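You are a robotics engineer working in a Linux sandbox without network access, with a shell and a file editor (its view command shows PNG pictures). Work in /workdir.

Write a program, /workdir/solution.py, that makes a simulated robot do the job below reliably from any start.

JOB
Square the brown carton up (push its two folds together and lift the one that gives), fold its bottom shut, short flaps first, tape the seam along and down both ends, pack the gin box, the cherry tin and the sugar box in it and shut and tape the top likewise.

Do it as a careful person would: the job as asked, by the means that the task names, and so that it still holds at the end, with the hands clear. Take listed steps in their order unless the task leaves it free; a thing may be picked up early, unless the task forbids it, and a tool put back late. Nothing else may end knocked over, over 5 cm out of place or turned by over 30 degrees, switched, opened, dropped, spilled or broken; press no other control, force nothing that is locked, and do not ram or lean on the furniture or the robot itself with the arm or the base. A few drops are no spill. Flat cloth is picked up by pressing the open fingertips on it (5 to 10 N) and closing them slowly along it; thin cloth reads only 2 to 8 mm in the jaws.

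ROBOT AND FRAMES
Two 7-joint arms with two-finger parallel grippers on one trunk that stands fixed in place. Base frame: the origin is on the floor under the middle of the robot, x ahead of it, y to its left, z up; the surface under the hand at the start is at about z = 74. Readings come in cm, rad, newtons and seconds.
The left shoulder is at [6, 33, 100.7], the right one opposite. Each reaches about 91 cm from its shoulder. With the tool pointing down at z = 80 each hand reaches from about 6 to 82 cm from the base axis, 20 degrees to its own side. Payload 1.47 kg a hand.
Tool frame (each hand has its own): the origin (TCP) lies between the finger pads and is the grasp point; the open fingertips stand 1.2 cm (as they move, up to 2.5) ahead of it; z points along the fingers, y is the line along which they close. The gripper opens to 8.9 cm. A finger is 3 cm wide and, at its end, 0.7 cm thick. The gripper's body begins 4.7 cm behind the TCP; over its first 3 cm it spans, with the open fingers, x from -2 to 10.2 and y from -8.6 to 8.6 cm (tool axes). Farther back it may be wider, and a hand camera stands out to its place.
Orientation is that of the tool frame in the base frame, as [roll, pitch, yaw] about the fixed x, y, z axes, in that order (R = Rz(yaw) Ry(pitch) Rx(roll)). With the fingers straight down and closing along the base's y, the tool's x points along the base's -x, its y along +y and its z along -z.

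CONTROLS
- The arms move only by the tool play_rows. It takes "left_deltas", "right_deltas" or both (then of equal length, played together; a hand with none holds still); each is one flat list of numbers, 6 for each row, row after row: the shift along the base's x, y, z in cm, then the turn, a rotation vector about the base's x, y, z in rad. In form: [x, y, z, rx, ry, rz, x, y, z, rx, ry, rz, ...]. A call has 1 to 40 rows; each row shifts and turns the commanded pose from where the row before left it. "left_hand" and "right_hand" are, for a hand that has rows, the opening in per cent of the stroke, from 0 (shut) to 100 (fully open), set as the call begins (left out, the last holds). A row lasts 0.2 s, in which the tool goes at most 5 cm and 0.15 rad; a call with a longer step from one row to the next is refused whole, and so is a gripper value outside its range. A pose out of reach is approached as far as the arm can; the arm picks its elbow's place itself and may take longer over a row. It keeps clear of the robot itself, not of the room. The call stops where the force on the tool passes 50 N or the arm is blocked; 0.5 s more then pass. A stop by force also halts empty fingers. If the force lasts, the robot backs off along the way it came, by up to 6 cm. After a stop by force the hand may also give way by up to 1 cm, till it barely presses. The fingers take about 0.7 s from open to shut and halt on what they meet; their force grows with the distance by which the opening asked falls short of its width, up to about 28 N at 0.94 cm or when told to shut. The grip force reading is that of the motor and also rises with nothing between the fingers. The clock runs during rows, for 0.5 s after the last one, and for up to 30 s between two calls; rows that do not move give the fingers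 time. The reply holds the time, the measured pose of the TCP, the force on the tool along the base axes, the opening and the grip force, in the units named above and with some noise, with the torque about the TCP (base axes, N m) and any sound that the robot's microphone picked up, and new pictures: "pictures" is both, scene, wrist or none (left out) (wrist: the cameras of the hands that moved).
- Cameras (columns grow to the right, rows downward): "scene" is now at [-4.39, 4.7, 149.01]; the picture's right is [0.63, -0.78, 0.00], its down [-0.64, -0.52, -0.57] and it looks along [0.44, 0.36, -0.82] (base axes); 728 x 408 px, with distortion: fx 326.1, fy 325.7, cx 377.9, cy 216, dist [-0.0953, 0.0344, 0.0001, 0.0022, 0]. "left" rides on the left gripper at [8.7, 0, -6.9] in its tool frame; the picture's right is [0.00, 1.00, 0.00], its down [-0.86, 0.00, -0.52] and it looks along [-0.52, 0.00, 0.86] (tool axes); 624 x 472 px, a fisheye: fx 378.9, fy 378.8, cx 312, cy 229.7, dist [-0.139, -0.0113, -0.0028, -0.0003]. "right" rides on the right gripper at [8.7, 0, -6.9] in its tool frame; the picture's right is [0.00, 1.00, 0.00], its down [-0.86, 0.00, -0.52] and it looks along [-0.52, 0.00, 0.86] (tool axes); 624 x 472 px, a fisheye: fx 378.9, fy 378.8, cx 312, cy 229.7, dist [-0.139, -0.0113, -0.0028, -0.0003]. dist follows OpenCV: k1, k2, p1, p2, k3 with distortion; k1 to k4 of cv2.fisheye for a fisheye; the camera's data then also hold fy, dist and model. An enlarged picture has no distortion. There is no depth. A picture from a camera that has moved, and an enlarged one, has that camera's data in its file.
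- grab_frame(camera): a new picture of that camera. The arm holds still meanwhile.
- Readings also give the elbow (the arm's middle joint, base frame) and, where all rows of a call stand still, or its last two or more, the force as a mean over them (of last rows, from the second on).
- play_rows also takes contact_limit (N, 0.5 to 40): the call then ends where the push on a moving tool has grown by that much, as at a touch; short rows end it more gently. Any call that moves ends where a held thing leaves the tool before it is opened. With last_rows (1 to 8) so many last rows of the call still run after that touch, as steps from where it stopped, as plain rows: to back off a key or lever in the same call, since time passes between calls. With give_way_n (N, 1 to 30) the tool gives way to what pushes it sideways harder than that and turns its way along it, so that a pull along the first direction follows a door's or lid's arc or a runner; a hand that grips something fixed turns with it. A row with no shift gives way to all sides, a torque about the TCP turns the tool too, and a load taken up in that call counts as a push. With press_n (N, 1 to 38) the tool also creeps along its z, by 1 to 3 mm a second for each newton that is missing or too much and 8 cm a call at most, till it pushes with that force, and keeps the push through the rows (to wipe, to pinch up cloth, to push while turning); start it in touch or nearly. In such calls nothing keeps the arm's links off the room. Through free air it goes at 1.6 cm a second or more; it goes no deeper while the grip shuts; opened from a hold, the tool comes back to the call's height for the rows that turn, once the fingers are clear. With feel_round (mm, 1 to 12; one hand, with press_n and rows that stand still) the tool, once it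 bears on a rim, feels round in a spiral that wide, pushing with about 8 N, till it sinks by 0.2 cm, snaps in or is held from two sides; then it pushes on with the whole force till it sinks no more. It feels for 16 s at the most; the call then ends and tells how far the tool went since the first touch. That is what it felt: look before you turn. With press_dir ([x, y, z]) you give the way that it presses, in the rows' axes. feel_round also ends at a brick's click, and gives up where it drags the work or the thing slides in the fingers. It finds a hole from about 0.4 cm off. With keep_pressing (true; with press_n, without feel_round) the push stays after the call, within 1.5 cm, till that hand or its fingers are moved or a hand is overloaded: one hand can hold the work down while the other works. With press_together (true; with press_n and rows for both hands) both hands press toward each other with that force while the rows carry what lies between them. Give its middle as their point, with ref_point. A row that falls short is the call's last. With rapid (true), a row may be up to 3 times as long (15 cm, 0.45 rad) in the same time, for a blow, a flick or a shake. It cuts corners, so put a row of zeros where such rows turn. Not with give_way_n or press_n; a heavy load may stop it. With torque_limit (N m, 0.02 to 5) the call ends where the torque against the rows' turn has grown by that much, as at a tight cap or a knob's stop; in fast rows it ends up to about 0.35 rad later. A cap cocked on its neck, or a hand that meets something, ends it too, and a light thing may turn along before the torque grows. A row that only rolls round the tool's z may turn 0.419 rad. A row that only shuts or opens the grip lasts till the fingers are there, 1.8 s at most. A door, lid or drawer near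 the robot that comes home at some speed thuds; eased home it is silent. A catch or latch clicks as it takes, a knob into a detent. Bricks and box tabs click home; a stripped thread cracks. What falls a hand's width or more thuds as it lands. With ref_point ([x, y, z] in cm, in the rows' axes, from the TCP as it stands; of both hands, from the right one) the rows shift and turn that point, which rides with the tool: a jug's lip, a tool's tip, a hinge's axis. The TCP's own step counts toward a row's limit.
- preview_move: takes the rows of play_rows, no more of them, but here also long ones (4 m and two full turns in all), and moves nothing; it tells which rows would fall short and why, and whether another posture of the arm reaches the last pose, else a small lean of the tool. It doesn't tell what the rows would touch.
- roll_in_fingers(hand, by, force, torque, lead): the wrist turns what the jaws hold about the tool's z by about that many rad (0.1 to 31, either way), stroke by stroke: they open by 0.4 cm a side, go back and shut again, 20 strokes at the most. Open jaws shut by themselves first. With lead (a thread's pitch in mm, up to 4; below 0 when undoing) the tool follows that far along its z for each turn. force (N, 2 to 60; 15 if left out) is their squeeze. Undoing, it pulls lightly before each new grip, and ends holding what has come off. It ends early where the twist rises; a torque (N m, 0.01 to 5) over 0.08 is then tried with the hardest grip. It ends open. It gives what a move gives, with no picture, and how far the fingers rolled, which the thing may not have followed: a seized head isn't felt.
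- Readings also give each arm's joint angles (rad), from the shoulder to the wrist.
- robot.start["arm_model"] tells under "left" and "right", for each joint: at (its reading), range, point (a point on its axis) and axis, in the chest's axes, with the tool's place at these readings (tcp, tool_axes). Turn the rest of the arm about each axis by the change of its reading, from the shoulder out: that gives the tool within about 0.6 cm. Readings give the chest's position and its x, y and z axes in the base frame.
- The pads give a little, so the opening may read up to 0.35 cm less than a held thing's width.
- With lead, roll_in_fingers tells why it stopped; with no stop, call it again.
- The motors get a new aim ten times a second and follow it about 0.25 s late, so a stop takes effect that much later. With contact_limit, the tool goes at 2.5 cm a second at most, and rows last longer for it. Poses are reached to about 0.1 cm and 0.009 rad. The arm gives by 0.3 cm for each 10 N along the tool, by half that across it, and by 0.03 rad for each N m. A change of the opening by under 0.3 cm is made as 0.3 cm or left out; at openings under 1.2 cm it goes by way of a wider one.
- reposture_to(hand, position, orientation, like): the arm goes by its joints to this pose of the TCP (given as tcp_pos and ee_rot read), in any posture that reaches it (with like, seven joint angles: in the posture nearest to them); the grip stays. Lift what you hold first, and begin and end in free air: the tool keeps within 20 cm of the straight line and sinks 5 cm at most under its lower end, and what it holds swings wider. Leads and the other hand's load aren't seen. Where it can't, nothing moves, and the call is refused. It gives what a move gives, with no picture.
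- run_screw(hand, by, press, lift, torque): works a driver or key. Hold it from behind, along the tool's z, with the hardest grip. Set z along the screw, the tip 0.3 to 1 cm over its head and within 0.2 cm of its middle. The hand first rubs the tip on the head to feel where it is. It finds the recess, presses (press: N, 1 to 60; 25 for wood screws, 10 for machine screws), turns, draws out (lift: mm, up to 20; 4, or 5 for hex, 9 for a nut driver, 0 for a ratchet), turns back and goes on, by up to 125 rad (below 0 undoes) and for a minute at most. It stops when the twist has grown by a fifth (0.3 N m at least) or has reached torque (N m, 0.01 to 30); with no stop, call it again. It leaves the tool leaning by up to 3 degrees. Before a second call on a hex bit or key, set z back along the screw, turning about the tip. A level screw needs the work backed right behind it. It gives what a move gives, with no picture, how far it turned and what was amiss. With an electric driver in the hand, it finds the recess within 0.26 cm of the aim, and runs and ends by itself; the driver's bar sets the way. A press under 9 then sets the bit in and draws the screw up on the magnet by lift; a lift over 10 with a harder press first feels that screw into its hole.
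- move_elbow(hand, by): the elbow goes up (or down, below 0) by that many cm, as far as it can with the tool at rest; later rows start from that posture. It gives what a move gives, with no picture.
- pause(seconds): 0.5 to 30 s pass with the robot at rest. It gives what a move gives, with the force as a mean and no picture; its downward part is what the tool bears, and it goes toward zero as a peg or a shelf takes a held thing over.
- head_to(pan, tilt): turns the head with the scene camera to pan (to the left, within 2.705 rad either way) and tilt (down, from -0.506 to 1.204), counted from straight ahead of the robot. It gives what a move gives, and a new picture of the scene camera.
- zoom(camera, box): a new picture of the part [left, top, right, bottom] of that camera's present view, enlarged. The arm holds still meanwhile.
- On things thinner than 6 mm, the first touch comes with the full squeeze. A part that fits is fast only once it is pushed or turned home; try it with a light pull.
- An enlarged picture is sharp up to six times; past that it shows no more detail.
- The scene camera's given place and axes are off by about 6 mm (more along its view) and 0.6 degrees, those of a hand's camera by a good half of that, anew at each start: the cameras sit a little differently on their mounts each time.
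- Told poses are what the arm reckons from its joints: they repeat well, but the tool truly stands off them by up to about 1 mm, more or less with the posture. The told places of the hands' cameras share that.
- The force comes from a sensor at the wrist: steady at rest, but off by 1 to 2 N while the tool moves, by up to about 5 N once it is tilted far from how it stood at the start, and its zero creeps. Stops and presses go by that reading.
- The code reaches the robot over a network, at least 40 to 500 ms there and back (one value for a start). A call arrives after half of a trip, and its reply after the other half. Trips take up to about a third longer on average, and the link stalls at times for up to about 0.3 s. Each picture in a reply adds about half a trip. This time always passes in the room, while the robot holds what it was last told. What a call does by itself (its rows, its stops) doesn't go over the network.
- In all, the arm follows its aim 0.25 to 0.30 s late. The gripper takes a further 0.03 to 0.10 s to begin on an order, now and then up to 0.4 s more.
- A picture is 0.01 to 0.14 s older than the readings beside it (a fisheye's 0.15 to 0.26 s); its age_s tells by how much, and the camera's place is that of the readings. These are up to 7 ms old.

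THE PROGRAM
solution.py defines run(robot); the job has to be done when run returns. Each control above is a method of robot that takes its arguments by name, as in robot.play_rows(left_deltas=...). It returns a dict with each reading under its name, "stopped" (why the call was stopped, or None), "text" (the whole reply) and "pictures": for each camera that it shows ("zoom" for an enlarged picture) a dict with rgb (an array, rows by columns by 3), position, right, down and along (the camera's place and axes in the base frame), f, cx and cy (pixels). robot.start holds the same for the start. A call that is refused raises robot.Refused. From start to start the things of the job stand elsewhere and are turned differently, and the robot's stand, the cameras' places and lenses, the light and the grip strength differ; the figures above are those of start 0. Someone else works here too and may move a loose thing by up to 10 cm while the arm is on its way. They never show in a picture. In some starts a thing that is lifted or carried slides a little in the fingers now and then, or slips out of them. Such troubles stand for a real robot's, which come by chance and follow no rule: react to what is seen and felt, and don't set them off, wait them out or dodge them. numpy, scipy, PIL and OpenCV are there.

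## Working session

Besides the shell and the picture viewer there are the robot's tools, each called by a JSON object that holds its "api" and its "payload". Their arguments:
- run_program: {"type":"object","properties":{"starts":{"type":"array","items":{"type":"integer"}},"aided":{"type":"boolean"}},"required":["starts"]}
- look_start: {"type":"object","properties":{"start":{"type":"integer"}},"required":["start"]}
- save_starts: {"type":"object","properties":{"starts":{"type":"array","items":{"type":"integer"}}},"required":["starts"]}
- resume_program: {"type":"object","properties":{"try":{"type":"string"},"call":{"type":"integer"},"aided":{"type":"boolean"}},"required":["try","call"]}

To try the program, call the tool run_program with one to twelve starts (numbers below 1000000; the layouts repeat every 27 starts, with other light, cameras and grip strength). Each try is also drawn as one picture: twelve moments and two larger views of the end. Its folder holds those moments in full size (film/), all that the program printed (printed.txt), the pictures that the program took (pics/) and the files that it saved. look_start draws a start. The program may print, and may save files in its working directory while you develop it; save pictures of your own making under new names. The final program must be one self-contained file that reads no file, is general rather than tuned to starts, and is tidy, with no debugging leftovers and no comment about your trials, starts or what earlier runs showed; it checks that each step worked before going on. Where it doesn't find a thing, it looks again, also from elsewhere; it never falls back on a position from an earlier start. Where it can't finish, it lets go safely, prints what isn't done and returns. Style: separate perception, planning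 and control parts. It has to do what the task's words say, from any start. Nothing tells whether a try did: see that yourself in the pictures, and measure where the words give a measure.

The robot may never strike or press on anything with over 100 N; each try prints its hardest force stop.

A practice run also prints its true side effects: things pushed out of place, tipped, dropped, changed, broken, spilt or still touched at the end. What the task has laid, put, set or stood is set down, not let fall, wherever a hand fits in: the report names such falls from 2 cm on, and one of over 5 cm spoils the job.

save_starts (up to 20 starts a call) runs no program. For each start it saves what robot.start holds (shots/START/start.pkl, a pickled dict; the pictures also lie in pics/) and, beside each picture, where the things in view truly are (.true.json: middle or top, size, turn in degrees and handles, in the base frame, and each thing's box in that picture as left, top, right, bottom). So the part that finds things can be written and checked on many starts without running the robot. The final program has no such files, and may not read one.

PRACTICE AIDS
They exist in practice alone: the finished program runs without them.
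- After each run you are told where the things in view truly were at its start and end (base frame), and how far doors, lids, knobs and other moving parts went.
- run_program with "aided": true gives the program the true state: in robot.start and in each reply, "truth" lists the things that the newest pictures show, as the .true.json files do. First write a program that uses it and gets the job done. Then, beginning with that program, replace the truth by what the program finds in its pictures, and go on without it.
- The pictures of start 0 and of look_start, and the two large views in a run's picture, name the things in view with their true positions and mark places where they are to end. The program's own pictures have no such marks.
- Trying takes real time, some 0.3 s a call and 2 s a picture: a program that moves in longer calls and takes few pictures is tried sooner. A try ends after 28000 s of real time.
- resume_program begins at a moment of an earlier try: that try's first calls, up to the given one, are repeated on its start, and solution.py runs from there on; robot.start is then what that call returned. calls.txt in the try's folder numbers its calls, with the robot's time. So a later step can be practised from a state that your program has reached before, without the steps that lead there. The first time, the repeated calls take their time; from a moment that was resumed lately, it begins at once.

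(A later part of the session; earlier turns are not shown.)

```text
truly, at the end (base frame, cm): brown carton middle [47.4, 4.3, 87.1], turned -12.0 degrees; gin box middle [62.6, 33.8, 75.7], turned -96.0 degrees; brown carton inside top [49.0, 12.3, 91.6], turned -12.0 degrees; cherry tin middle [50.6, 44.9, 76.0], turned -48.0 degrees; sugar box middle [39.5, 46.9, 75.7], turned -95.0 degrees; brown carton left bottom flap middle [41.3, 13.7, 91.8], turned to 89.8 degrees (shut 90.0, open 0.0); brown carton left wall middle [37.4, 14.7, 87.1], turned to 87.6 degrees (shut 90.0, open 0.0); brown carton back bottom flap middle [50.7, 17.3, 95.0], turned to 46.8 degrees (shut 90.0, open 0.0); brown carton front bottom flap middle [47.9, 7.1, 95.0], turned to 45.9 degrees (shut 90.0, open 0.0); brown carton back wall middle [51.3, 20.2, 87.1], turned to 92.4 degrees (shut 90.0, open 0.0); brown carton left top flap middle [37.4, 14.7, 78.4], turned to 0.0 degrees (shut 90.0, open 0.0)
truly, parts that move: brown carton back top flap turns from 90 (shut) to 0 (open) degrees: 0 at the start, 0 to 1.8 on the way, 1.8 at the end; brown carton back wall turns from 90 (shut) to 0 (open) degrees: 178 at the start, 45 to 178 on the way, 92.4 at the end; brown carton back bottom flap turns from 90 (shut) to 0 (open) degrees: 0 at the start, 0 to 90 on the way, 46.8 at the end; brown carton left wall turns from 90 (shut) to 0 (open) degrees: 2 at the start, 2 to 135 on the way, 87.6 at the end; brown carton front top flap turns from 90 (shut) to 0 (open) degrees: 0 at the start, -0.8 to 0.5 on the way, -0.8 at the end; brown carton left bottom flap turns from 90 (shut) to 0 (open) degrees: 0 at the start, 0 to 152.8 on the way, 89.8 at the end; brown carton left top flap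 turns from 90 (shut) to 0 (open) degrees: 0 at the start, 0 to 0 on the way, 0 at the end; brown carton front bottom flap turns from 90 (shut) to 0 (open) degrees: 0 at the start, -0.1 to 88.4 on the way, 45.9 at the end
SOUND 125 heard: thud
The gun is back 0 312.0
SOUND 179 heard: thud
SOUND 197 the right upper arm leant on something, up to 12 N [0.059, -0.939, 0.0, 2.18, 0.002, 1.897, -0.199] [1.299, -1.18, -0.353, 2.135, -0.407, 2.122, 0.674]
The gun is back 1 428.2
SOUND 238 heard: thud
Beginning a step anew: something is in the way of a hand.
TRUE MOVE 260 red tape gun [40.4 -2.4 78.9] [40.3 -3.4 79. ] -10.0 89
Beginning a step anew: something is in the way of a hand.
Beginning a step anew: something is in the way of a hand.
Beginning a step anew: something is in the way of a hand.
TRUE MOVE 320 red tape gun [36.5 -2.9 78.9] [35.5 -2.7 78.8] -13.0 90
Beginning a step anew: something is in the way of a hand.
TRUE MOVE 337 red tape gun [35.1 -2.8 78.7] [33.8 -2.6 78.6] -11.0 90
Beginning a step anew: something is in the way of a hand.
TRUE MOVE 353 red tape gun [33.2 -3.3 78.5] [32.2 -3.3 78.4] -12.0 90
Beginning a step anew: something is in the way of a hand.
Beginning a step anew: something is in the way of a hand.
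Beginning a step anew: the tape gun does not lie flat in the open.
FAILED exp
END after 5 fold_long_flaps call 445 real 1083

start 22: the program ran to its end; ended at 979 s after 580 calls; force stops 0; side effects: kit taper on the floor; kit taper is still touched; picture: runs/083_start22/film.png
truly, at the start (base frame, cm): gin box middle [81.8, 39.1, 75.7], turned 148.0 degrees; brown carton inside top [60.3, 8.8, 82.3], turned -113.0 degrees; cherry tin middle [69.3, 29.3, 76.0], turned -41.0 degrees; sugar box middle [57.8, 37.4, 75.7], turned 75.0 degrees; brown carton back bottom flap middle [49.9, -4.2, 75.1], turned to 0.0 degrees (shut 90.0, open 0.0); brown carton right bottom flap middle [48.7, -8.1, 74.5], turned to -0.0 degrees (shut 90.0, open 0.0); brown carton back wall middle [58.3, -7.7, 75.1], turned to 178.0 degrees (shut 90.0, open 0.0); brown carton front bottom flap middle [56.0, 10.5, 74.2], turned to 0.0 degrees (shut 90.0, open 0.0); brown carton left bottom flap middle [57.9, 14.1, 74.8], turned to 0.0 degrees (shut 90.0, open 0.0); brown carton back top flap middle [66.8, -11.2, 75.1], turned to 0.0 degrees (shut 90.0, open 0.0); brown carton left wall middle [66.0, 10.8, 74.8], turned to 2.0 degrees (shut 90.0, open 0.0); brown carton front top flap middle [72.9, 3.6, 74.2], turned to 0.0 degrees (shut 90.0, open 0.0); brown carton left top flap middle [74.1, 7.4, 74.8], turned to 0.0 degrees (shut 90.0, open 0.0); red tape gun middle [72.5, -25.6, 76.9], turned 15.0 degrees
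truly, at the end (base frame, cm): brown carton middle [53.2, 12.8, 87.1], turned -9.0 degrees; gin box middle [81.8, 39.1, 75.7], turned 148.0 degrees; brown carton inside top [54.5, 20.9, 91.6], turned -9.0 degrees; cherry tin middle [69.4, 29.4, 76.0], turned -40.0 degrees; sugar box middle [57.8, 37.4, 75.7], turned 75.0 degrees; brown carton front bottom flap middle [53.7, 15.8, 95.0], turned to 47.5 degrees (shut 90.0, open 0.0); brown carton right bottom flap middle [62.7, 19.7, 91.9], turned to 89.6 degrees (shut 90.0, open 0.0); brown carton left bottom flap middle [46.6, 22.0, 91.9], turned to 88.3 degrees (shut 90.0, open 0.0); brown carton back bottom flap middle [55.7, 26.0, 95.0], turned to 47.7 degrees (shut 90.0, open 0.0); brown carton right wall middle [66.7, 19.0, 87.1], turned to 88.4 degrees (shut 90.0, open 0.0); brown carton left wall middle [42.6, 22.8, 87.1], turned to 88.4 degrees (shut 90.0, open 0.0); brown carton front top flap middle [53.2, 12.8, 78.0], turned to -1.2 degrees (shut 90.0, open 0.0); brown carton back wall middle [56.2, 28.9, 87.1], turned to 91.6 degrees (shut 90.0, open 0.0); brown carton right top flap middle [66.7, 19.0, 78.4], turned to -0.1 degrees (shut 90.0, open 0.0); brown carton left top flap middle [42.6, 22.8, 78.4], turned to 0.1 degrees (shut 90.0, open 0.0); brown carton back top flap middle [56.1, 28.8, 78.0], turned to 1.7 degrees (shut 90.0, open 0.0)
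truly, parts that move: brown carton back bottom flap turns from 90 (shut) to 0 (open) degrees: 0 at the start, 0 to 90.2 on the way, 47.7 at the end; brown carton right bottom flap turns from 90 (shut) to 0 (open) degrees: -0 at the start, -0 to 152.1 on the way, 89.6 at the end; brown carton back wall turns from 90 (shut) to 0 (open) degrees: 178 at the start, 45 to 178 on the way, 91.6 at the end; brown carton front bottom flap turns from 90 (shut) to 0 (open) degrees: 0 at the start, -0.1 to 90.2 on the way, 47.5 at the end; brown carton left bottom flap turns from 90 (shut) to 0 (open) degrees: 0 at the start, 0 to 149.3 on the way, 88.3 at the end; brown carton back top flap turns from 90 (shut) to 0 (open) degrees: 0 at the start, 0 to 1.7 on the way, 1.7 at the end; brown carton left wall turns from 90 (shut) to 0 (open) degrees: 2 at the start, 2 to 135 on the way, 88.4 at the end; brown carton front top flap turns from 90 (shut) to 0 (open) degrees: 0 at the start, -1.2 to 1.3 on the way, -1.2 at the end
SOUND 131 heard: thud
Beginning a step anew: something is in the way of a hand.
Beginning a step anew: something is in the way of a hand.
TRUE MOVE 185 red tape gun [ 64.2 -29.5  76.9] [ 63.2 -28.5  76.9] 23.0 0
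TRUE MOVE 188 red tape gun [ 63.2 -28.5  76.9] [ 62.1 -27.5  76.9] 23.0 0
TRUE MOVE 189 red tape gun [ 62.1 -27.5  76.9] [ 60.9 -26.5  76.9] 23.0 0
TRUE MOVE 190 red tape gun [ 60.9 -26.5  76.9] [ 59.7 -25.5  76.9] 23.0 0
TRUE MOVE 191 red tape gun [ 59.7 -25.5  76.9] [ 58.5 -24.5  76.9] 23.0 0
The gun is back 0 419.0
SOUND 243 heard: thud
TRUE MOVE 278 red tape gun [ 51.7 -18.8  78.3] [ 51.3 -20.2  78.4] -8.0 85
TRUE MOVE 280 red tape gun [ 51.3 -20.3  78.4] [ 50.7 -21.6  78.5] -5.0 82
TRUE MOVE 282 red tape gun [ 50.7 -21.6  78.5] [ 50.4 -23.3  78.5] -4.0 82
TRUE MOVE 284 red tape gun [ 50.4 -23.3  78.5] [ 50.  -25.   78.5] -4.0 82
TRUE MOVE 286 red tape gun [ 50.  -25.   78.5] [ 51.1 -25.6  78.2] 4.0 90
Beginning a step anew: the tape gun does not lie flat in the open.
TRUE MOVE 308 red tape gun [ 51.4 -25.6  78.4] [ 50.9 -24.   78.5] 5.0 90
TRUE MOVE 310 red tape gun [ 50.9 -24.   78.5] [ 50.7 -22.2  78.5] 5.0 90
TRUE MOVE 311 red tape gun [ 50.7 -22.2  78.5] [ 50.6 -20.4  78.5] 5.0 90
TRUE MOVE 312 red tape gun [ 50.6 -20.4  78.5] [ 50.4 -18.6  78.5] 5.0 90
TRUE MOVE 313 red tape gun [ 50.4 -18.6  78.5] [ 50.3 -16.7  78.5] 5.0 90
Beginning a step anew: the tape gun does not lie flat in the open.
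TRUE MOVE 324 red tape gun [ 49.7 -16.8  78.1] [ 49.2 -14.2  78.3] 32.0 90
TRUE MOVE 325 red tape gun [ 49.2 -14.2  78.3] [ 48.7 -12.5  78.2] 33.0 90
TRUE MOVE 343 red tape gun [ 49.6 -14.6  78.9] [ 50.9 -17.9  77.3] 15.0 3
The gun has to swing [ 0.29 -0.55 -0.01  2.87 -0.02  0.04  0.01]
The gun is back 1 680.0
SOUND 410 heard: thud, thud, thud
Beginning a step anew: the tape gun is not to be seen.
Beginning a step anew: the tape gun is not to be seen.
Beginning a step anew: the tape gun is not to be seen.
Beginning a step anew: the tape gun is not to be seen.
Beginning a step anew: the tape gun is not to be seen.
Beginning a step anew: the tape gun is not to be seen.
Beginning a step anew: the tape gun is not to be seen.
Beginning a step anew: the tape gun is not to be seen.
Beginning a step anew: the tape gun is not to be seen.
FAILED exp
END after 5 fold_long_flaps call 580 real 1336

start 23: the program ran to its end; ended at 616 s after 356 calls; force stops 0; side effects: none; picture: runs/083_start23/film.png
truly, at the start (base frame, cm): brown carton middle [52.1, 14.8, 74.2], turned -72.0 degrees; gin box middle [68.7, 44.6, 75.7], turned 0.0 degrees; brown carton inside top [47.9, 13.5, 82.3], turned -72.0 degrees; cherry tin middle [61.0, 33.6, 76.0], turned -21.0 degrees; sugar box middle [46.9, 39.0, 75.7], turned -117.0 degrees; brown carton back bottom flap middle [48.2, -3.2, 75.1], turned to 0.0 degrees (shut 90.0, open 0.0); brown carton back wall middle [56.9, -0.4, 75.1], turned to 178.0 degrees (shut 90.0, open 0.0); brown carton front bottom flap middle [43.4, 12.1, 74.2], turned to 0.0 degrees (shut 90.0, open 0.0); brown carton left bottom flap middle [42.6, 16.0, 74.8], turned to 0.0 degrees (shut 90.0, open 0.0); brown carton left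 wall middle [50.9, 18.6, 74.8], turned to 2.0 degrees (shut 90.0, open 0.0); brown carton back top flap middle [65.6, 2.3, 75.1], turned to 0.0 degrees (shut 90.0, open 0.0); brown carton front top flap middle [60.8, 17.6, 74.2], turned to 0.0 degrees (shut 90.0, open 0.0); brown carton left top flap middle [59.2, 21.3, 74.8], turned to 0.0 degrees (shut 90.0, open 0.0); red tape gun middle [65.0, -20.9, 76.9], turned -6.0 degrees
truly, at the end (base frame, cm): brown carton middle [52.9, 12.2, 87.1], turned 13.0 degrees; gin box middle [68.7, 44.6, 75.7], turned 0.0 degrees; brown carton inside top [51.1, 20.2, 91.6], turned 13.0 degrees; cherry tin middle [61.0, 33.6, 76.0], turned -20.0 degrees; sugar box middle [46.9, 39.0, 75.7], turned -117.0 degrees; brown carton left bottom flap middle [43.5, 18.3, 91.9], turned to 88.9 degrees (shut 90.0, open 0.0); brown carton back bottom flap middle [50.6, 25.4, 95.0], turned to 47.3 degrees (shut 90.0, open 0.0); brown carton left wall middle [39.5, 17.6, 87.1], turned to 87.7 degrees (shut 90.0, open 0.0); brown carton back wall middle [50.0, 28.3, 87.1], turned to 92.3 degrees (shut 90.0, open 0.0); brown carton front bottom flap middle [52.3, 15.1, 95.0], turned to 47.3 degrees (shut 90.0, open 0.0); brown carton left top flap middle [39.5, 17.6, 78.4], turned to 0.0 degrees (shut 90.0, open 0.0); brown carton right bottom flap middle [59.3, 22.1, 91.9], turned to 89.4 degrees (shut 90.0, open 0.0)
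truly, parts that move: brown carton back bottom flap turns from 90 (shut) to 0 (open) degrees: 0 at the start, 0 to 90.3 on the way, 47.3 at the end; brown carton back wall turns from 90 (shut) to 0 (open) degrees: 178 at the start, 45 to 178 on the way, 92.3 at the end; brown carton front bottom flap turns from 90 (shut) to 0 (open) degrees: 0 at the start, 0 to 90.3 on the way, 47.3 at the end; brown carton left bottom flap turns from 90 (shut) to 0 (open) degrees: 0 at the start, 0 to 151 on the way, 88.9 at the end; brown carton left wall turns from 90 (shut) to 0 (open) degrees: 2 at the start, 2 to 135 on the way, 87.7 at the end; brown carton back top flap turns from 90 (shut) to 0 (open) degrees: 0 at the start, 0 to 1.9 on the way, 1.5 at the end; brown carton front top flap turns from 90 (shut) to 0 (open) degrees: 0 at the start, -1.3 to 0.9 on the way, -1.3 at the end; brown carton left top flap turns from 90 (shut) to 0 (open) degrees: 0 at the start, 0 to 0 on the way, 0 at the end
SOUND 126 heard: thud
The gun is back 0 313.6
SOUND 183 heard: thud
Beginning a step anew: there is no getting at the handle of the tape gun.
TRUE MOVE 214 red tape gun [ 53.9 -11.9  76.8] [ 54.5 -12.9  76.9] -30.0 180
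TRUE MOVE 215 red tape gun [ 54.5 -12.9  76.9] [ 55.3 -14.1  77. ] -30.0 179
TRUE MOVE 216 red tape gun [ 55.3 -14.1  77. ] [ 56.  -15.4  77. ] -31.0 179
TRUE MOVE 217 red tape gun [ 56.  -15.4  77. ] [ 56.8 -16.7  77. ] -31.0 179
TRUE MOVE 218 red tape gun [ 56.8 -16.7  77. ] [ 57.8 -18.3  76.9] -32.0 179
The gun is back 1 483.6
SOUND 276 heard: thud
Beginning a step anew: the tape gun is not to be seen.
TRUE MOVE 313 red tape gun [63.4  2.4 78.9] [64.   0.9 78.9] -167.0 90
TRUE MOVE 315 red tape gun [64.   0.9 78.9] [64.4 -0.1 79.2] -167.0 98
TRUE MOVE 320 red tape gun [64.7 -1.  79.4] [64.6  1.2 79.1] -175.0 84
Beginning a step anew: the tape gun does not lie flat in the open.
Beginning a step anew: the right arm has no posture for its next move.
Beginning a step anew: the right arm has no posture for its next move.
Beginning a step anew: the right arm has no posture for its next move.
Beginning a step anew: the right arm has no posture for its next move.
Beginning a step anew: the right arm has no posture for its next move.
Beginning a step anew: the right arm has no posture for its next move.
Beginning a step anew: the right arm has no posture for its next move.
FAILED exp
END after 5 fold_long_flaps call 356 real 846

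start 26: the program ran to its end; ended at 867 s after 374 calls; force stops 0; side effects: none; picture: runs/083_start26/film.png
truly, at the start (base frame, cm): gin box middle [71.9, 44.2, 75.7], turned 48.0 degrees; brown carton inside top [50.5, 20.4, 82.3], turned -101.0 degrees; cherry tin middle [60.6, 45.9, 76.0], turned 19.0 degrees; sugar box middle [43.3, 44.1, 75.7], turned -117.0 degrees; brown carton back bottom flap middle [42.9, 5.6, 75.1], turned to 0.0 degrees (shut 90.0, open 0.0); brown carton back wall middle [51.8, 3.9, 75.1], turned to 178.0 degrees (shut 90.0, open 0.0); brown carton front bottom flap middle [45.9, 21.3, 74.2], turned to 0.0 degrees (shut 90.0, open 0.0); brown carton back top flap middle [60.8, 2.1, 75.1], turned to 0.0 degrees (shut 90.0, open 0.0); brown carton left bottom flap middle [47.1, 25.2, 74.8], turned to 0.0 degrees (shut 90.0, open 0.0); brown carton left wall middle [55.7, 23.5, 74.8], turned to 2.0 degrees (shut 90.0, open 0.0); brown carton front top flap middle [63.9, 17.8, 74.2], turned to 0.0 degrees (shut 90.0, open 0.0); brown carton left top flap middle [64.2, 21.8, 74.8], turned to 0.0 degrees (shut 90.0, open 0.0); red tape gun middle [56.7, -21.8, 76.9], turned -2.0 degrees
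truly, at the end (base frame, cm): brown carton middle [49.5, 8.0, 87.1], turned -2.0 degrees; gin box middle [71.9, 44.2, 75.7], turned 48.0 degrees; brown carton inside top [49.8, 16.2, 91.6], turned -2.0 degrees; cherry tin middle [60.6, 45.9, 76.0], turned 19.0 degrees; sugar box middle [43.3, 44.1, 75.7], turned -117.0 degrees; brown carton left bottom flap middle [42.0, 16.4, 91.8], turned to 89.7 degrees (shut 90.0, open 0.0); brown carton left wall middle [38.0, 16.7, 87.1], turned to 87.6 degrees (shut 90.0, open 0.0); brown carton back bottom flap middle [50.7, 21.3, 94.9], turned to 49.1 degrees (shut 90.0, open 0.0); brown carton front bottom flap middle [49.6, 11.1, 94.9], turned to 48.8 degrees (shut 90.0, open 0.0); brown carton back wall middle [50.8, 24.3, 87.1], turned to 92.4 degrees (shut 90.0, open 0.0); brown carton left top flap middle [38.0, 16.7, 78.4], turned to 0.0 degrees (shut 90.0, open 0.0)
truly, parts that move: brown carton back bottom flap turns from 90 (shut) to 0 (open) degrees: 0 at the start, 0 to 90.3 on the way, 49.1 at the end; brown carton back wall turns from 90 (shut) to 0 (open) degrees: 178 at the start, 45 to 178 on the way, 92.4 at the end; brown carton front bottom flap turns from 90 (shut) to 0 (open) degrees: 0 at the start, 0 to 89.9 on the way, 48.8 at the end; brown carton back top flap turns from 90 (shut) to 0 (open) degrees: 0 at the start, 0 to 1.6 on the way, 1.6 at the end; brown carton left bottom flap turns from 90 (shut) to 0 (open) degrees: 0 at the start, 0 to 151.7 on the way, 89.7 at the end; brown carton left wall turns from 90 (shut) to 0 (open) degrees: 2 at the start, 2 to 135 on the way, 87.6 at the end; brown carton front top flap turns from 90 (shut) to 0 (open) degrees: 0 at the start, -1.3 to 0.7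 on the way, -1.3 at the end; brown carton left top flap turns from 90 (shut) to 0 (open) degrees: 0 at the start, 0 to 0 on the way, 0 at the end
SOUND 127 heard: thud
The gun is back 0 454.6
Beginning a step anew: there is no getting at the handle of the tape gun.
TRUE MOVE 237 red tape gun [ 51.6 -14.5  76.8] [ 52.1 -15.4  76.9] -49.0 179
TRUE MOVE 238 red tape gun [ 52.1 -15.4  76.9] [ 53.  -16.8  77. ] -49.0 179
TRUE MOVE 239 red tape gun [ 53.  -16.8  77. ] [ 53.9 -18.3  76.9] -49.0 179
TRUE MOVE 240 red tape gun [ 53.9 -18.3  76.9] [ 54.5 -19.5  76.9] -50.0 179
TRUE MOVE 241 red tape gun [ 54.5 -19.5  76.9] [ 55.5 -21.1  76.9] -50.0 179
The gun is back 1 656.3
SOUND 295 heard: thud
Beginning a step anew: there is no getting at the handle of the tape gun.
TRUE MOVE 326 red tape gun [55.4 -1.8 76.9] [55.7 -3.  76.9] 1.0 180
TRUE MOVE 327 red tape gun [55.7 -3.  76.9] [55.9 -4.7 76.9] 1.0 180
TRUE MOVE 328 red tape gun [55.9 -4.7 76.9] [56.2 -6.5 76.9] 1.0 180
TRUE MOVE 329 red tape gun [56.2 -6.5 76.9] [56.5 -8.3 76.9] 1.0 180
TRUE MOVE 330 red tape gun [56.5 -8.3 76.9] [ 57.  -10.2  76.9] 1.0 180
TRUE MOVE 331 red tape gun [ 57.  -10.2  76.9] [ 57.3 -12.   76.9] 1.0 180
TRUE MOVE 332 red tape gun [ 57.3 -12.   76.9] [ 57.6 -13.7  76.9] 1.0 180
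TRUE MOVE 333 red tape gun [ 57.6 -13.7  76.9] [ 57.8 -15.4  76.9] 1.0 180
TRUE MOVE 334 red tape gun [ 57.8 -15.4  76.9] [ 58.3 -17.6  76.9] 1.0 180
TRUE MOVE 335 red tape gun [ 58.3 -17.6  76.9] [ 58.5 -18.9  76.9] 1.0 180
TRUE MOVE 336 red tape gun [ 58.5 -18.9  76.9] [ 59.  -21.2  76.9] 0.0 179
The gun is back 2 866.1
END after 5 fold_long_flaps call 374 real 1116

start 5: the program ran to its end; ended at 870 s after 432 calls; force stops 0; side effects: none; picture: runs/083_start5/film.png
truly, at the start (base frame, cm): brown carton middle [51.1, 7.3, 74.2], turned -78.0 degrees; gin box middle [66.4, 32.5, 75.7], turned 91.0 degrees; brown carton inside top [46.7, 6.4, 82.3], turned -78.0 degrees; cherry tin middle [50.6, 28.6, 76.0], turned 68.0 degrees; sugar box middle [50.4, 39.0, 75.7], turned -62.0 degrees; brown carton back bottom flap middle [45.5, -10.3, 75.1], turned to 0.0 degrees (shut 90.0, open 0.0); brown carton back wall middle [54.5, -8.3, 75.1], turned to 178.0 degrees (shut 90.0, open 0.0); brown carton front bottom flap middle [42.2, 5.4, 74.2], turned to 0.0 degrees (shut 90.0, open 0.0); brown carton left bottom flap middle [41.7, 9.4, 74.8], turned to 0.0 degrees (shut 90.0, open 0.0); brown carton left wall middle [50.2, 11.2, 74.8], turned to 2.0 degrees (shut 90.0, open 0.0); brown carton back top flap middle [63.4, -6.4, 75.1], turned to 0.0 degrees (shut 90.0, open 0.0); brown carton front top flap middle [60.0, 9.3, 74.2], turned to 0.0 degrees (shut 90.0, open 0.0); brown carton left top flap middle [58.8, 13.1, 74.8], turned to 0.0 degrees (shut 90.0, open 0.0); red tape gun middle [66.6, -25.7, 76.9], turned -17.0 degrees
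truly, at the end (base frame, cm): brown carton middle [50.2, 6.8, 87.1], turned 6.0 degrees; gin box middle [66.4, 32.5, 75.7], turned 91.0 degrees; brown carton inside top [49.4, 14.9, 91.6], turned 6.0 degrees; cherry tin middle [50.6, 28.6, 76.0], turned 68.0 degrees; sugar box middle [50.4, 39.0, 75.7], turned -62.0 degrees; brown carton left bottom flap middle [41.6, 14.0, 91.9], turned to 89.6 degrees (shut 90.0, open 0.0); brown carton back bottom flap middle [49.5, 20.1, 94.9], turned to 48.7 degrees (shut 90.0, open 0.0); brown carton left wall middle [37.6, 13.7, 87.1], turned to 87.6 degrees (shut 90.0, open 0.0); brown carton back wall middle [49.2, 23.1, 87.1], turned to 92.4 degrees (shut 90.0, open 0.0); brown carton front bottom flap middle [49.9, 9.8, 94.9], turned to 48.4 degrees (shut 90.0, open 0.0); brown carton left top flap middle [37.6, 13.7, 78.4], turned to 0.0 degrees (shut 90.0, open 0.0)
truly, parts that move: brown carton back bottom flap turns from 90 (shut) to 0 (open) degrees: 0 at the start, 0 to 90 on the way, 48.7 at the end; brown carton back wall turns from 90 (shut) to 0 (open) degrees: 178 at the start, 45 to 178 on the way, 92.4 at the end; brown carton front bottom flap turns from 90 (shut) to 0 (open) degrees: 0 at the start, -0.1 to 90 on the way, 48.4 at the end; brown carton left bottom flap turns from 90 (shut) to 0 (open) degrees: 0 at the start, 0 to 151.1 on the way, 89.6 at the end; brown carton left wall turns from 90 (shut) to 0 (open) degrees: 2 at the start, 2 to 135 on the way, 87.6 at the end; brown carton back top flap turns from 90 (shut) to 0 (open) degrees: 0 at the start, 0 to 1.5 on the way, 1.5 at the end; brown carton front top flap turns from 90 (shut) to 0 (open) degrees: 0 at the start, -1.3 to 0.7 on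 the way, -1.3 at the end; brown carton left top flap turns from 90 (shut) to 0 (open) degrees: 0 at the start, 0 to 0 on the way, 0 at the end
 78.9] -50.0 90
TRUE MOVE 201 red tape gun [ 56.2 -11.4  78.9] [ 55.1 -12.6  79. ] -51.0 90
TRUE MOVE 203 red tape gun [ 55.1 -12.6  79. ] [ 53.8 -13.8  79.1] -52.0 90
TRUE MOVE 205 red tape gun [ 53.9 -13.8  79.1] [ 51.3 -13.4  80.1] -55.0 90
TRUE MOVE 206 red tape gun [ 51.3 -13.4  80.1] [ 50.7 -12.3  79.2] -57.0 90
TRUE MOVE 214 red tape gun [ 50.7 -12.4  79.4] [ 49.8 -12.8  79.6] -64.0 90
Beginning a step anew: the tape gun does not lie flat in the open.
TRUE MOVE 239 red tape gun [ 49.2 -12.1  79. ] [ 48.  -12.7  78.9] -73.0 90
TRUE MOVE 241 red tape gun [ 48.  -12.7  78.9] [ 46.6 -13.4  79. ] -74.0 90
TRUE MOVE 242 red tape gun [ 46.6 -13.4  79. ] [ 45.  -14.   79.2] -74.0 90
TRUE MOVE 243 red tape gun [ 45.  -14.   79.2] [ 42.9 -11.9  79.1] -80.0 90
Beginning a step anew: the tape gun does not lie flat in the open.
TRUE MOVE 274 red tape gun [ 42.1 -11.1  79. ] [ 43.1 -11.2  79.3] -92.0 102
TRUE MOVE 281 red tape gun [ 45.  -11.4  79.5] [ 44.9 -12.5  77.1] -93.0 179
Beginning a step anew: there is no getting at the handle of the tape gun.
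TRUE MOVE 314 red tape gun [ 45.1 -12.3  76.8] [ 46.4 -12.7  76.8] -88.0 174
TRUE MOVE 315 red tape gun [ 46.4 -12.7  76.8] [ 48.  -13.4  76.8] -87.0 174
TRUE MOVE 316 red tape gun [ 48.  -13.4  76.8] [ 49.5 -14.   76.8] -86.0 174
TRUE MOVE 317 red tape gun [ 49.5 -14.   76.8] [ 51.1 -14.7  76.8] -85.0 174
TRUE MOVE 318 red tape gun [ 51.1 -14.7  76.8] [ 52.7 -15.3  76.8] -83.0 174
TRUE MOVE 319 red tape gun [ 52.7 -15.3  76.8] [ 54.4 -16.   76.8] -83.0 174
TRUE MOVE 320 red tape gun [ 54.4 -16.   76.8] [ 56.  -16.7  76.8] -82.0 174
TRUE MOVE 321 red tape gun [ 56.  -16.7  76.8] [ 57.6 -17.3  76.8] -82.0 174
TRUE MOVE 322 red tape gun [ 57.6 -17.3  76.8] [ 59.2 -18.   76.8] -80.0 174
TRUE MOVE 323 red tape gun [ 59.2 -18.   76.8] [ 60.8 -18.7  76.8] -80.0 174
TRUE MOVE 324 red tape gun [ 60.8 -18.7  76.8] [ 62.5 -19.4  76.8] -79.0 174
SOUND 338 the right upper arm leant on something, up to 39 N [-0.175, -0.946, 0.089, 2.178, 0.077, 1.906, -0.356] [-0.613, -0.934, 0.262, 2.049, 0.171, 1.913, -0.784]
Beginning a step anew: a move did not get to its end: stopped (right hand): the arm was blocked; the commanded pose is now the measured one.
SOUND 340 the right upper arm leant on something, up to 7 N [-0.175, -0.946, 0.087, 2.178, 0.077, 1.906, -0.356] [-0.623, -0.878, 0.253, 2.039, 0.173, 1.887, -0.777]
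The gun is back 1 758.8
SOUND 387 heard: thud
The gun is back 2 868.7
END after 5 fold_long_flaps call 432 real 1171

start 6: the program ran to its end; ended at 624 s after 339 calls; force stops 0; side effects: none; picture: runs/083_start6/film.png
truly, at the start (base frame, cm): brown carton middle [50.6, 10.9, 74.2], turned -59.0 degrees; gin box middle [60.0, 31.0, 75.7], turned -2.0 degrees; brown carton inside top [46.8, 8.6, 82.3], turned -59.0 degrees; cherry tin middle [59.0, 40.6, 76.0], turned 140.0 degrees; sugar box middle [47.4, 34.4, 75.7], turned 101.0 degrees; brown carton front bottom flap middle [42.7, 6.2, 74.2], turned to 0.0 degrees (shut 90.0, open 0.0); brown carton back bottom flap middle [50.9, -7.5, 75.1], turned to 0.0 degrees (shut 90.0, open 0.0); brown carton left bottom flap middle [41.0, 9.9, 74.8], turned to 0.0 degrees (shut 90.0, open 0.0); brown carton back wall middle [58.8, -2.8, 75.1], turned to 178.0 degrees (shut 90.0, open 0.0); brown carton left wall middle [48.5, 14.4, 74.8], turned to 2.0 degrees (shut 90.0, open 0.0); brown carton front top flap middle [58.4, 15.6, 74.2], turned to 0.0 degrees (shut 90.0, open 0.0); brown carton left top flap middle [56.1, 18.8, 74.8], turned to 0.0 degrees (shut 90.0, open 0.0); brown carton back top flap middle [66.6, 1.8, 75.1], turned to 0.0 degrees (shut 90.0, open 0.0); red tape gun middle [58.2, -27.5, 76.9], turned 11.0 degrees
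truly, at the end (base frame, cm): brown carton middle [50.9, -0.3, 87.1], turned 4.0 degrees; gin box middle [60.0, 31.0, 75.7], turned -2.0 degrees; brown carton inside top [50.3, 7.9, 91.6], turned 4.0 degrees; cherry tin middle [59.0, 40.6, 76.0], turned 140.0 degrees; sugar box middle [47.4, 34.4, 75.7], turned 101.0 degrees; brown carton back bottom flap middle [50.5, 13.1, 95.0], turned to 47.3 degrees (shut 90.0, open 0.0); brown carton left bottom flap middle [42.5, 7.2, 91.9], turned to 88.9 degrees (shut 90.0, open 0.0); brown carton left wall middle [38.4, 7.0, 87.1], turned to 87.6 degrees (shut 90.0, open 0.0); brown carton back wall middle [50.3, 16.1, 87.1], turned to 92.4 degrees (shut 90.0, open 0.0)
truly, parts that move: brown carton front bottom flap turns from 90 (shut) to 0 (open) degrees: 0 at the start, -0.1 to 89.7 on the way, 46.7 at the end; brown carton back bottom flap turns from 90 (shut) to 0 (open) degrees: 0 at the start, 0 to 90.3 on the way, 47.3 at the end; brown carton left bottom flap turns from 90 (shut) to 0 (open) degrees: 0 at the start, 0 to 151 on the way, 88.9 at the end; brown carton back wall turns from 90 (shut) to 0 (open) degrees: 178 at the start, 45 to 178 on the way, 92.4 at the end; brown carton left wall turns from 90 (shut) to 0 (open) degrees: 2 at the start, 2 to 135 on the way, 87.6 at the end; brown carton front top flap turns from 90 (shut) to 0 (open) degrees: 0 at the start, -0.9 to 0.5 on the way, -0.9 at the end; brown carton left top flap turns from 90 (shut) to 0 (open) degrees: 0 at the start, 0 to 0 on the way, 0 at the end; brown carton back top flap turns from 90 (shut) to 0 (open) degrees: 0 at the start, -0.1 to 1.9 on the way, 1.9 at the end
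Beginning a step anew: something is in the way of a hand.
Beginning a step anew: something is in the way of a hand.
TRUE MOVE 175 red tape gun [ 52.5 -33.5  76.9] [ 53.3 -32.5  76.9] 6.0 0
TRUE MOVE 176 red tape gun [ 53.3 -32.5  76.9] [ 54.2 -31.   76.9] 7.0 0
TRUE MOVE 177 red tape gun [ 54.2 -31.   76.9] [ 55.  -29.6  76.9] 7.0 0
TRUE MOVE 178 red tape gun [ 55.  -29.6  76.9] [ 55.9 -28.1  76.9] 7.0 0
TRUE MOVE 179 red tape gun [ 55.9 -28.1  76.9] [ 56.7 -26.6  76.9] 7.0 0
TRUE MOVE 180 red tape gun [ 56.7 -26.6  76.9] [ 57.6 -25.1  76.9] 7.0 0
TRUE MOVE 181 red tape gun [ 57.6 -25.1  76.9] [ 58.5 -23.7  76.9] 7.0 0
The gun has to swing [ 0.19 -0.3  -0.1   2.67 -0.32 -0.01  0.27]
The gun is back 0 387.1
SOUND 232 heard: thud
The gun is back 1 499.6
SOUND 291 heard: thud
SOUND 310 the right upper arm leant on something, up to 10 N [-0.173, -0.944, 0.089, 2.176, 0.075, 1.906, -0.358] [-0.695, -1.019, 0.248, 2.175, 0.22, 1.958, -0.738]
The gun is back 2 623.8
END after 5 fold_long_flaps call 339 real 910

start 9: the program ran to its end; ended at 906 s after 425 calls; force stops 0; side effects: none; picture: runs/083_start9/film.png
truly, at the start (base frame, cm): gin box middle [65.4, 31.1, 75.7], turned -21.0 degrees; brown carton inside top [59.9, 10.3, 82.3], turned -100.0 degrees; cherry tin middle [55.7, 41.2, 76.0], turned -155.0 degrees; sugar box middle [51.5, 30.5, 75.7], turned 89.0 degrees; brown carton back bottom flap middle [52.4, -4.5, 75.1], turned to 0.0 degrees (shut 90.0, open 0.0); brown carton back wall middle [61.4, -6.2, 75.1], turned to 178.0 degrees (shut 90.0, open 0.0); brown carton front bottom flap middle [55.3, 11.2, 74.2], turned to 0.0 degrees (shut 90.0, open 0.0); brown carton left bottom flap middle [56.4, 15.1, 74.8], turned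 to 0.0 degrees (shut 90.0, open 0.0); brown carton left wall middle [65.0, 13.5, 74.8], turned to 2.0 degrees (shut 90.0, open 0.0); brown carton back top flap middle [70.3, -7.8, 75.1], turned to 0.0 degrees (shut 90.0, open 0.0); brown carton front top flap middle [73.2, 7.9, 74.2], turned to 0.0 degrees (shut 90.0, open 0.0); brown carton left top flap middle [73.6, 11.9, 74.8], turned to 0.0 degrees (shut 90.0, open 0.0)
truly, at the end (base frame, cm): brown carton middle [54.0, -0.4, 87.1], turned 4.0 degrees; gin box middle [65.4, 31.1, 75.7], turned -21.0 degrees; brown carton inside top [53.5, 7.7, 91.6], turned 4.0 degrees; cherry tin middle [55.7, 41.2, 76.0], turned -155.0 degrees; sugar box middle [51.5, 30.5, 75.7], turned 89.0 degrees; brown carton left bottom flap middle [45.7, 7.1, 91.9], turned to 88.8 degrees (shut 90.0, open 0.0); brown carton back bottom flap middle [53.8, 12.9, 94.9], turned to 49.4 degrees (shut 90.0, open 0.0); brown carton left wall middle [41.6, 7.0, 87.1], turned to 87.6 degrees (shut 90.0, open 0.0)
truly, parts that move: brown carton back bottom flap turns from 90 (shut) to 0 (open) degrees: 0 at the start, 0 to 90.3 on the way, 49.4 at the end; brown carton back wall turns from 90 (shut) to 0 (open) degrees: 178 at the start, 45 to 178 on the way, 92.4 at the end; brown carton front bottom flap turns from 90 (shut) to 0 (open) degrees: 0 at the start, -0.3 to 89.7 on the way, 48.9 at the end; brown carton left bottom flap turns from 90 (shut) to 0 (open) degrees: 0 at the start, 0 to 146.8 on the way, 88.8 at the end; brown carton left wall turns from 90 (shut) to 0 (open) degrees: 2 at the start, 2 to 135 on the way, 87.6 at the end; brown carton back top flap turns from 90 (shut) to 0 (open) degrees: 0 at the start, 0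 to 1.8 on the way, 1.7 at the end; brown carton front top flap turns from 90 (shut) to 0 (open) degrees: 0 at the start, -1.1 to 0.1 on the way, -1.1 at the end; brown carton left top flap turns from 90 (shut) to 0 (open) degrees: 0 at the start, 0 to 0.1 on the way, 0.1 at the end
SOUND 123 heard: thud
Beginning a step anew: something is in the way of a hand.
Beginning a step anew: something is in the way of a hand.
TRUE MOVE 176 red tape gun [ 70.1 -34.   76.9] [ 69.  -33.   76.9] 7.0 0
TRUE MOVE 178 red tape gun [ 69.  -33.   76.9] [ 67.7 -31.9  76.9] 7.0 0
TRUE MOVE 180 red tape gun [ 67.7 -31.9  76.9] [ 66.4 -30.9  76.9] 7.0 0
TRUE MOVE 181 red tape gun [ 66.4 -30.9  76.9] [ 65.1 -29.7  76.9] 7.0 0
TRUE MOVE 182 red tape gun [ 65.1 -29.7  76.9] [ 63.7 -28.6  76.9] 7.0 0
TRUE MOVE 183 red tape gun [ 63.7 -28.6  76.9] [ 62.3 -27.4  76.9] 7.0 0
TRUE MOVE 184 red tape gun [ 62.3 -27.4  76.9] [ 61.  -26.2  76.9] 7.0 0
TRUE MOVE 185 red tape gun [ 61.  -26.2  76.9] [ 59.7 -25.1  76.9] 7.0 0
TRUE MOVE 186 red tape gun [ 59.7 -25.1  76.9] [ 58.3 -23.9  76.9] 7.0 0
The gun is back 0 482.3
SOUND 235 heard: thud
SOUND 252 the right upper arm leant on something, up to 49 N [-0.047, -0.939, 0.042, 2.178, 0.033, 1.899, -0.272] [-0.634, -0.983, 0.243, 2.101, 0.197, 1.906, -0.799]
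Beginning a step anew: a move did not get to its end: stopped (right hand): the arm was blocked; the commanded pose is now the measured one.
SOUND 254 the right upper arm leant on something, up to 7 N [-0.047, -0.939, 0.042, 2.178, 0.033, 1.899, -0.272] [-0.642, -0.932, 0.239, 2.094, 0.19, 1.873, -0.801]
The gun has to swing [-0.73 -0.09  0.89  2.4   0.78  0.02 -0.69]
The gun is back 1 678.8
SOUND 329 heard: thud
TRUE MOVE 350 red tape gun [57.2 -6.8 79.3] [57.1 -7.8 79.5] -18.0 71
TRUE MOVE 358 red tape gun [56.8 -9.7 79.4] [ 56.4 -13.7  76.9] -25.0 0
Beginning a step anew: there is no getting at the handle of the tape gun.
TRUE MOVE 383 red tape gun [ 56.6 -13.6  76.9] [ 57.4 -14.7  76.9] -25.0 0
TRUE MOVE 385 red tape gun [ 57.4 -14.7  76.9] [ 58.2 -15.9  76.9] -25.0 0
TRUE MOVE 386 red tape gun [ 58.2 -15.9  76.9] [ 59.  -17.3  76.9] -25.0 0
TRUE MOVE 387 red tape gun [ 59.  -17.3  76.9] [ 59.9 -18.9  76.9] -25.0 0
TRUE MOVE 388 red tape gun [ 59.9 -18.9  76.9] [ 60.6 -20.1  76.9] -25.0 0
The gun is back 2 905.4
END after 5 fold_long_flaps call 425 real 1168

start 14: the program ran to its end; ended at 634 s after 248 calls; force stops 0; side effects: none; picture: runs/083_start14/film.png
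truly, at the start (base frame, cm): brown carton middle [61.2, 14.7, 74.2], turned -62.0 degrees; gin box middle [74.7, 40.0, 75.7], turned -42.0 degrees; brown carton inside top [57.3, 12.6, 82.3], turned -62.0 degrees; cherry tin middle [62.3, 44.8, 76.0], turned 44.0 degrees; sugar box middle [54.1, 35.9, 75.7], turned -90.0 degrees; brown carton back bottom flap middle [60.5, -3.7, 75.1], turned to 0.0 degrees (shut 90.0, open 0.0); brown carton front bottom flap middle [53.1, 10.5, 74.2], turned to 0.0 degrees (shut 90.0, open 0.0); brown carton left bottom flap middle [51.6, 14.2, 74.8], turned to 0.0 degrees (shut 90.0, open 0.0); brown carton back wall middle [68.6, 0.5, 75.1], turned to 178.0 degrees (shut 90.0, open 0.0); brown carton left wall middle [59.4, 18.3, 74.8], turned to 2.0 degrees (shut 90.0, open 0.0); red tape gun middle [69.9, -20.8, 76.9], turned 13.0 degrees; brown carton left top flap middle [67.1, 22.3, 74.8], turned to 0.0 degrees (shut 90.0, open 0.0); brown carton back top flap middle [76.7, 4.7, 75.1], turned to 0.0 degrees (shut 90.0, open 0.0); brown carton front top flap middle [69.3, 18.9, 74.2], turned to 0.0 degrees (shut 90.0, open 0.0)
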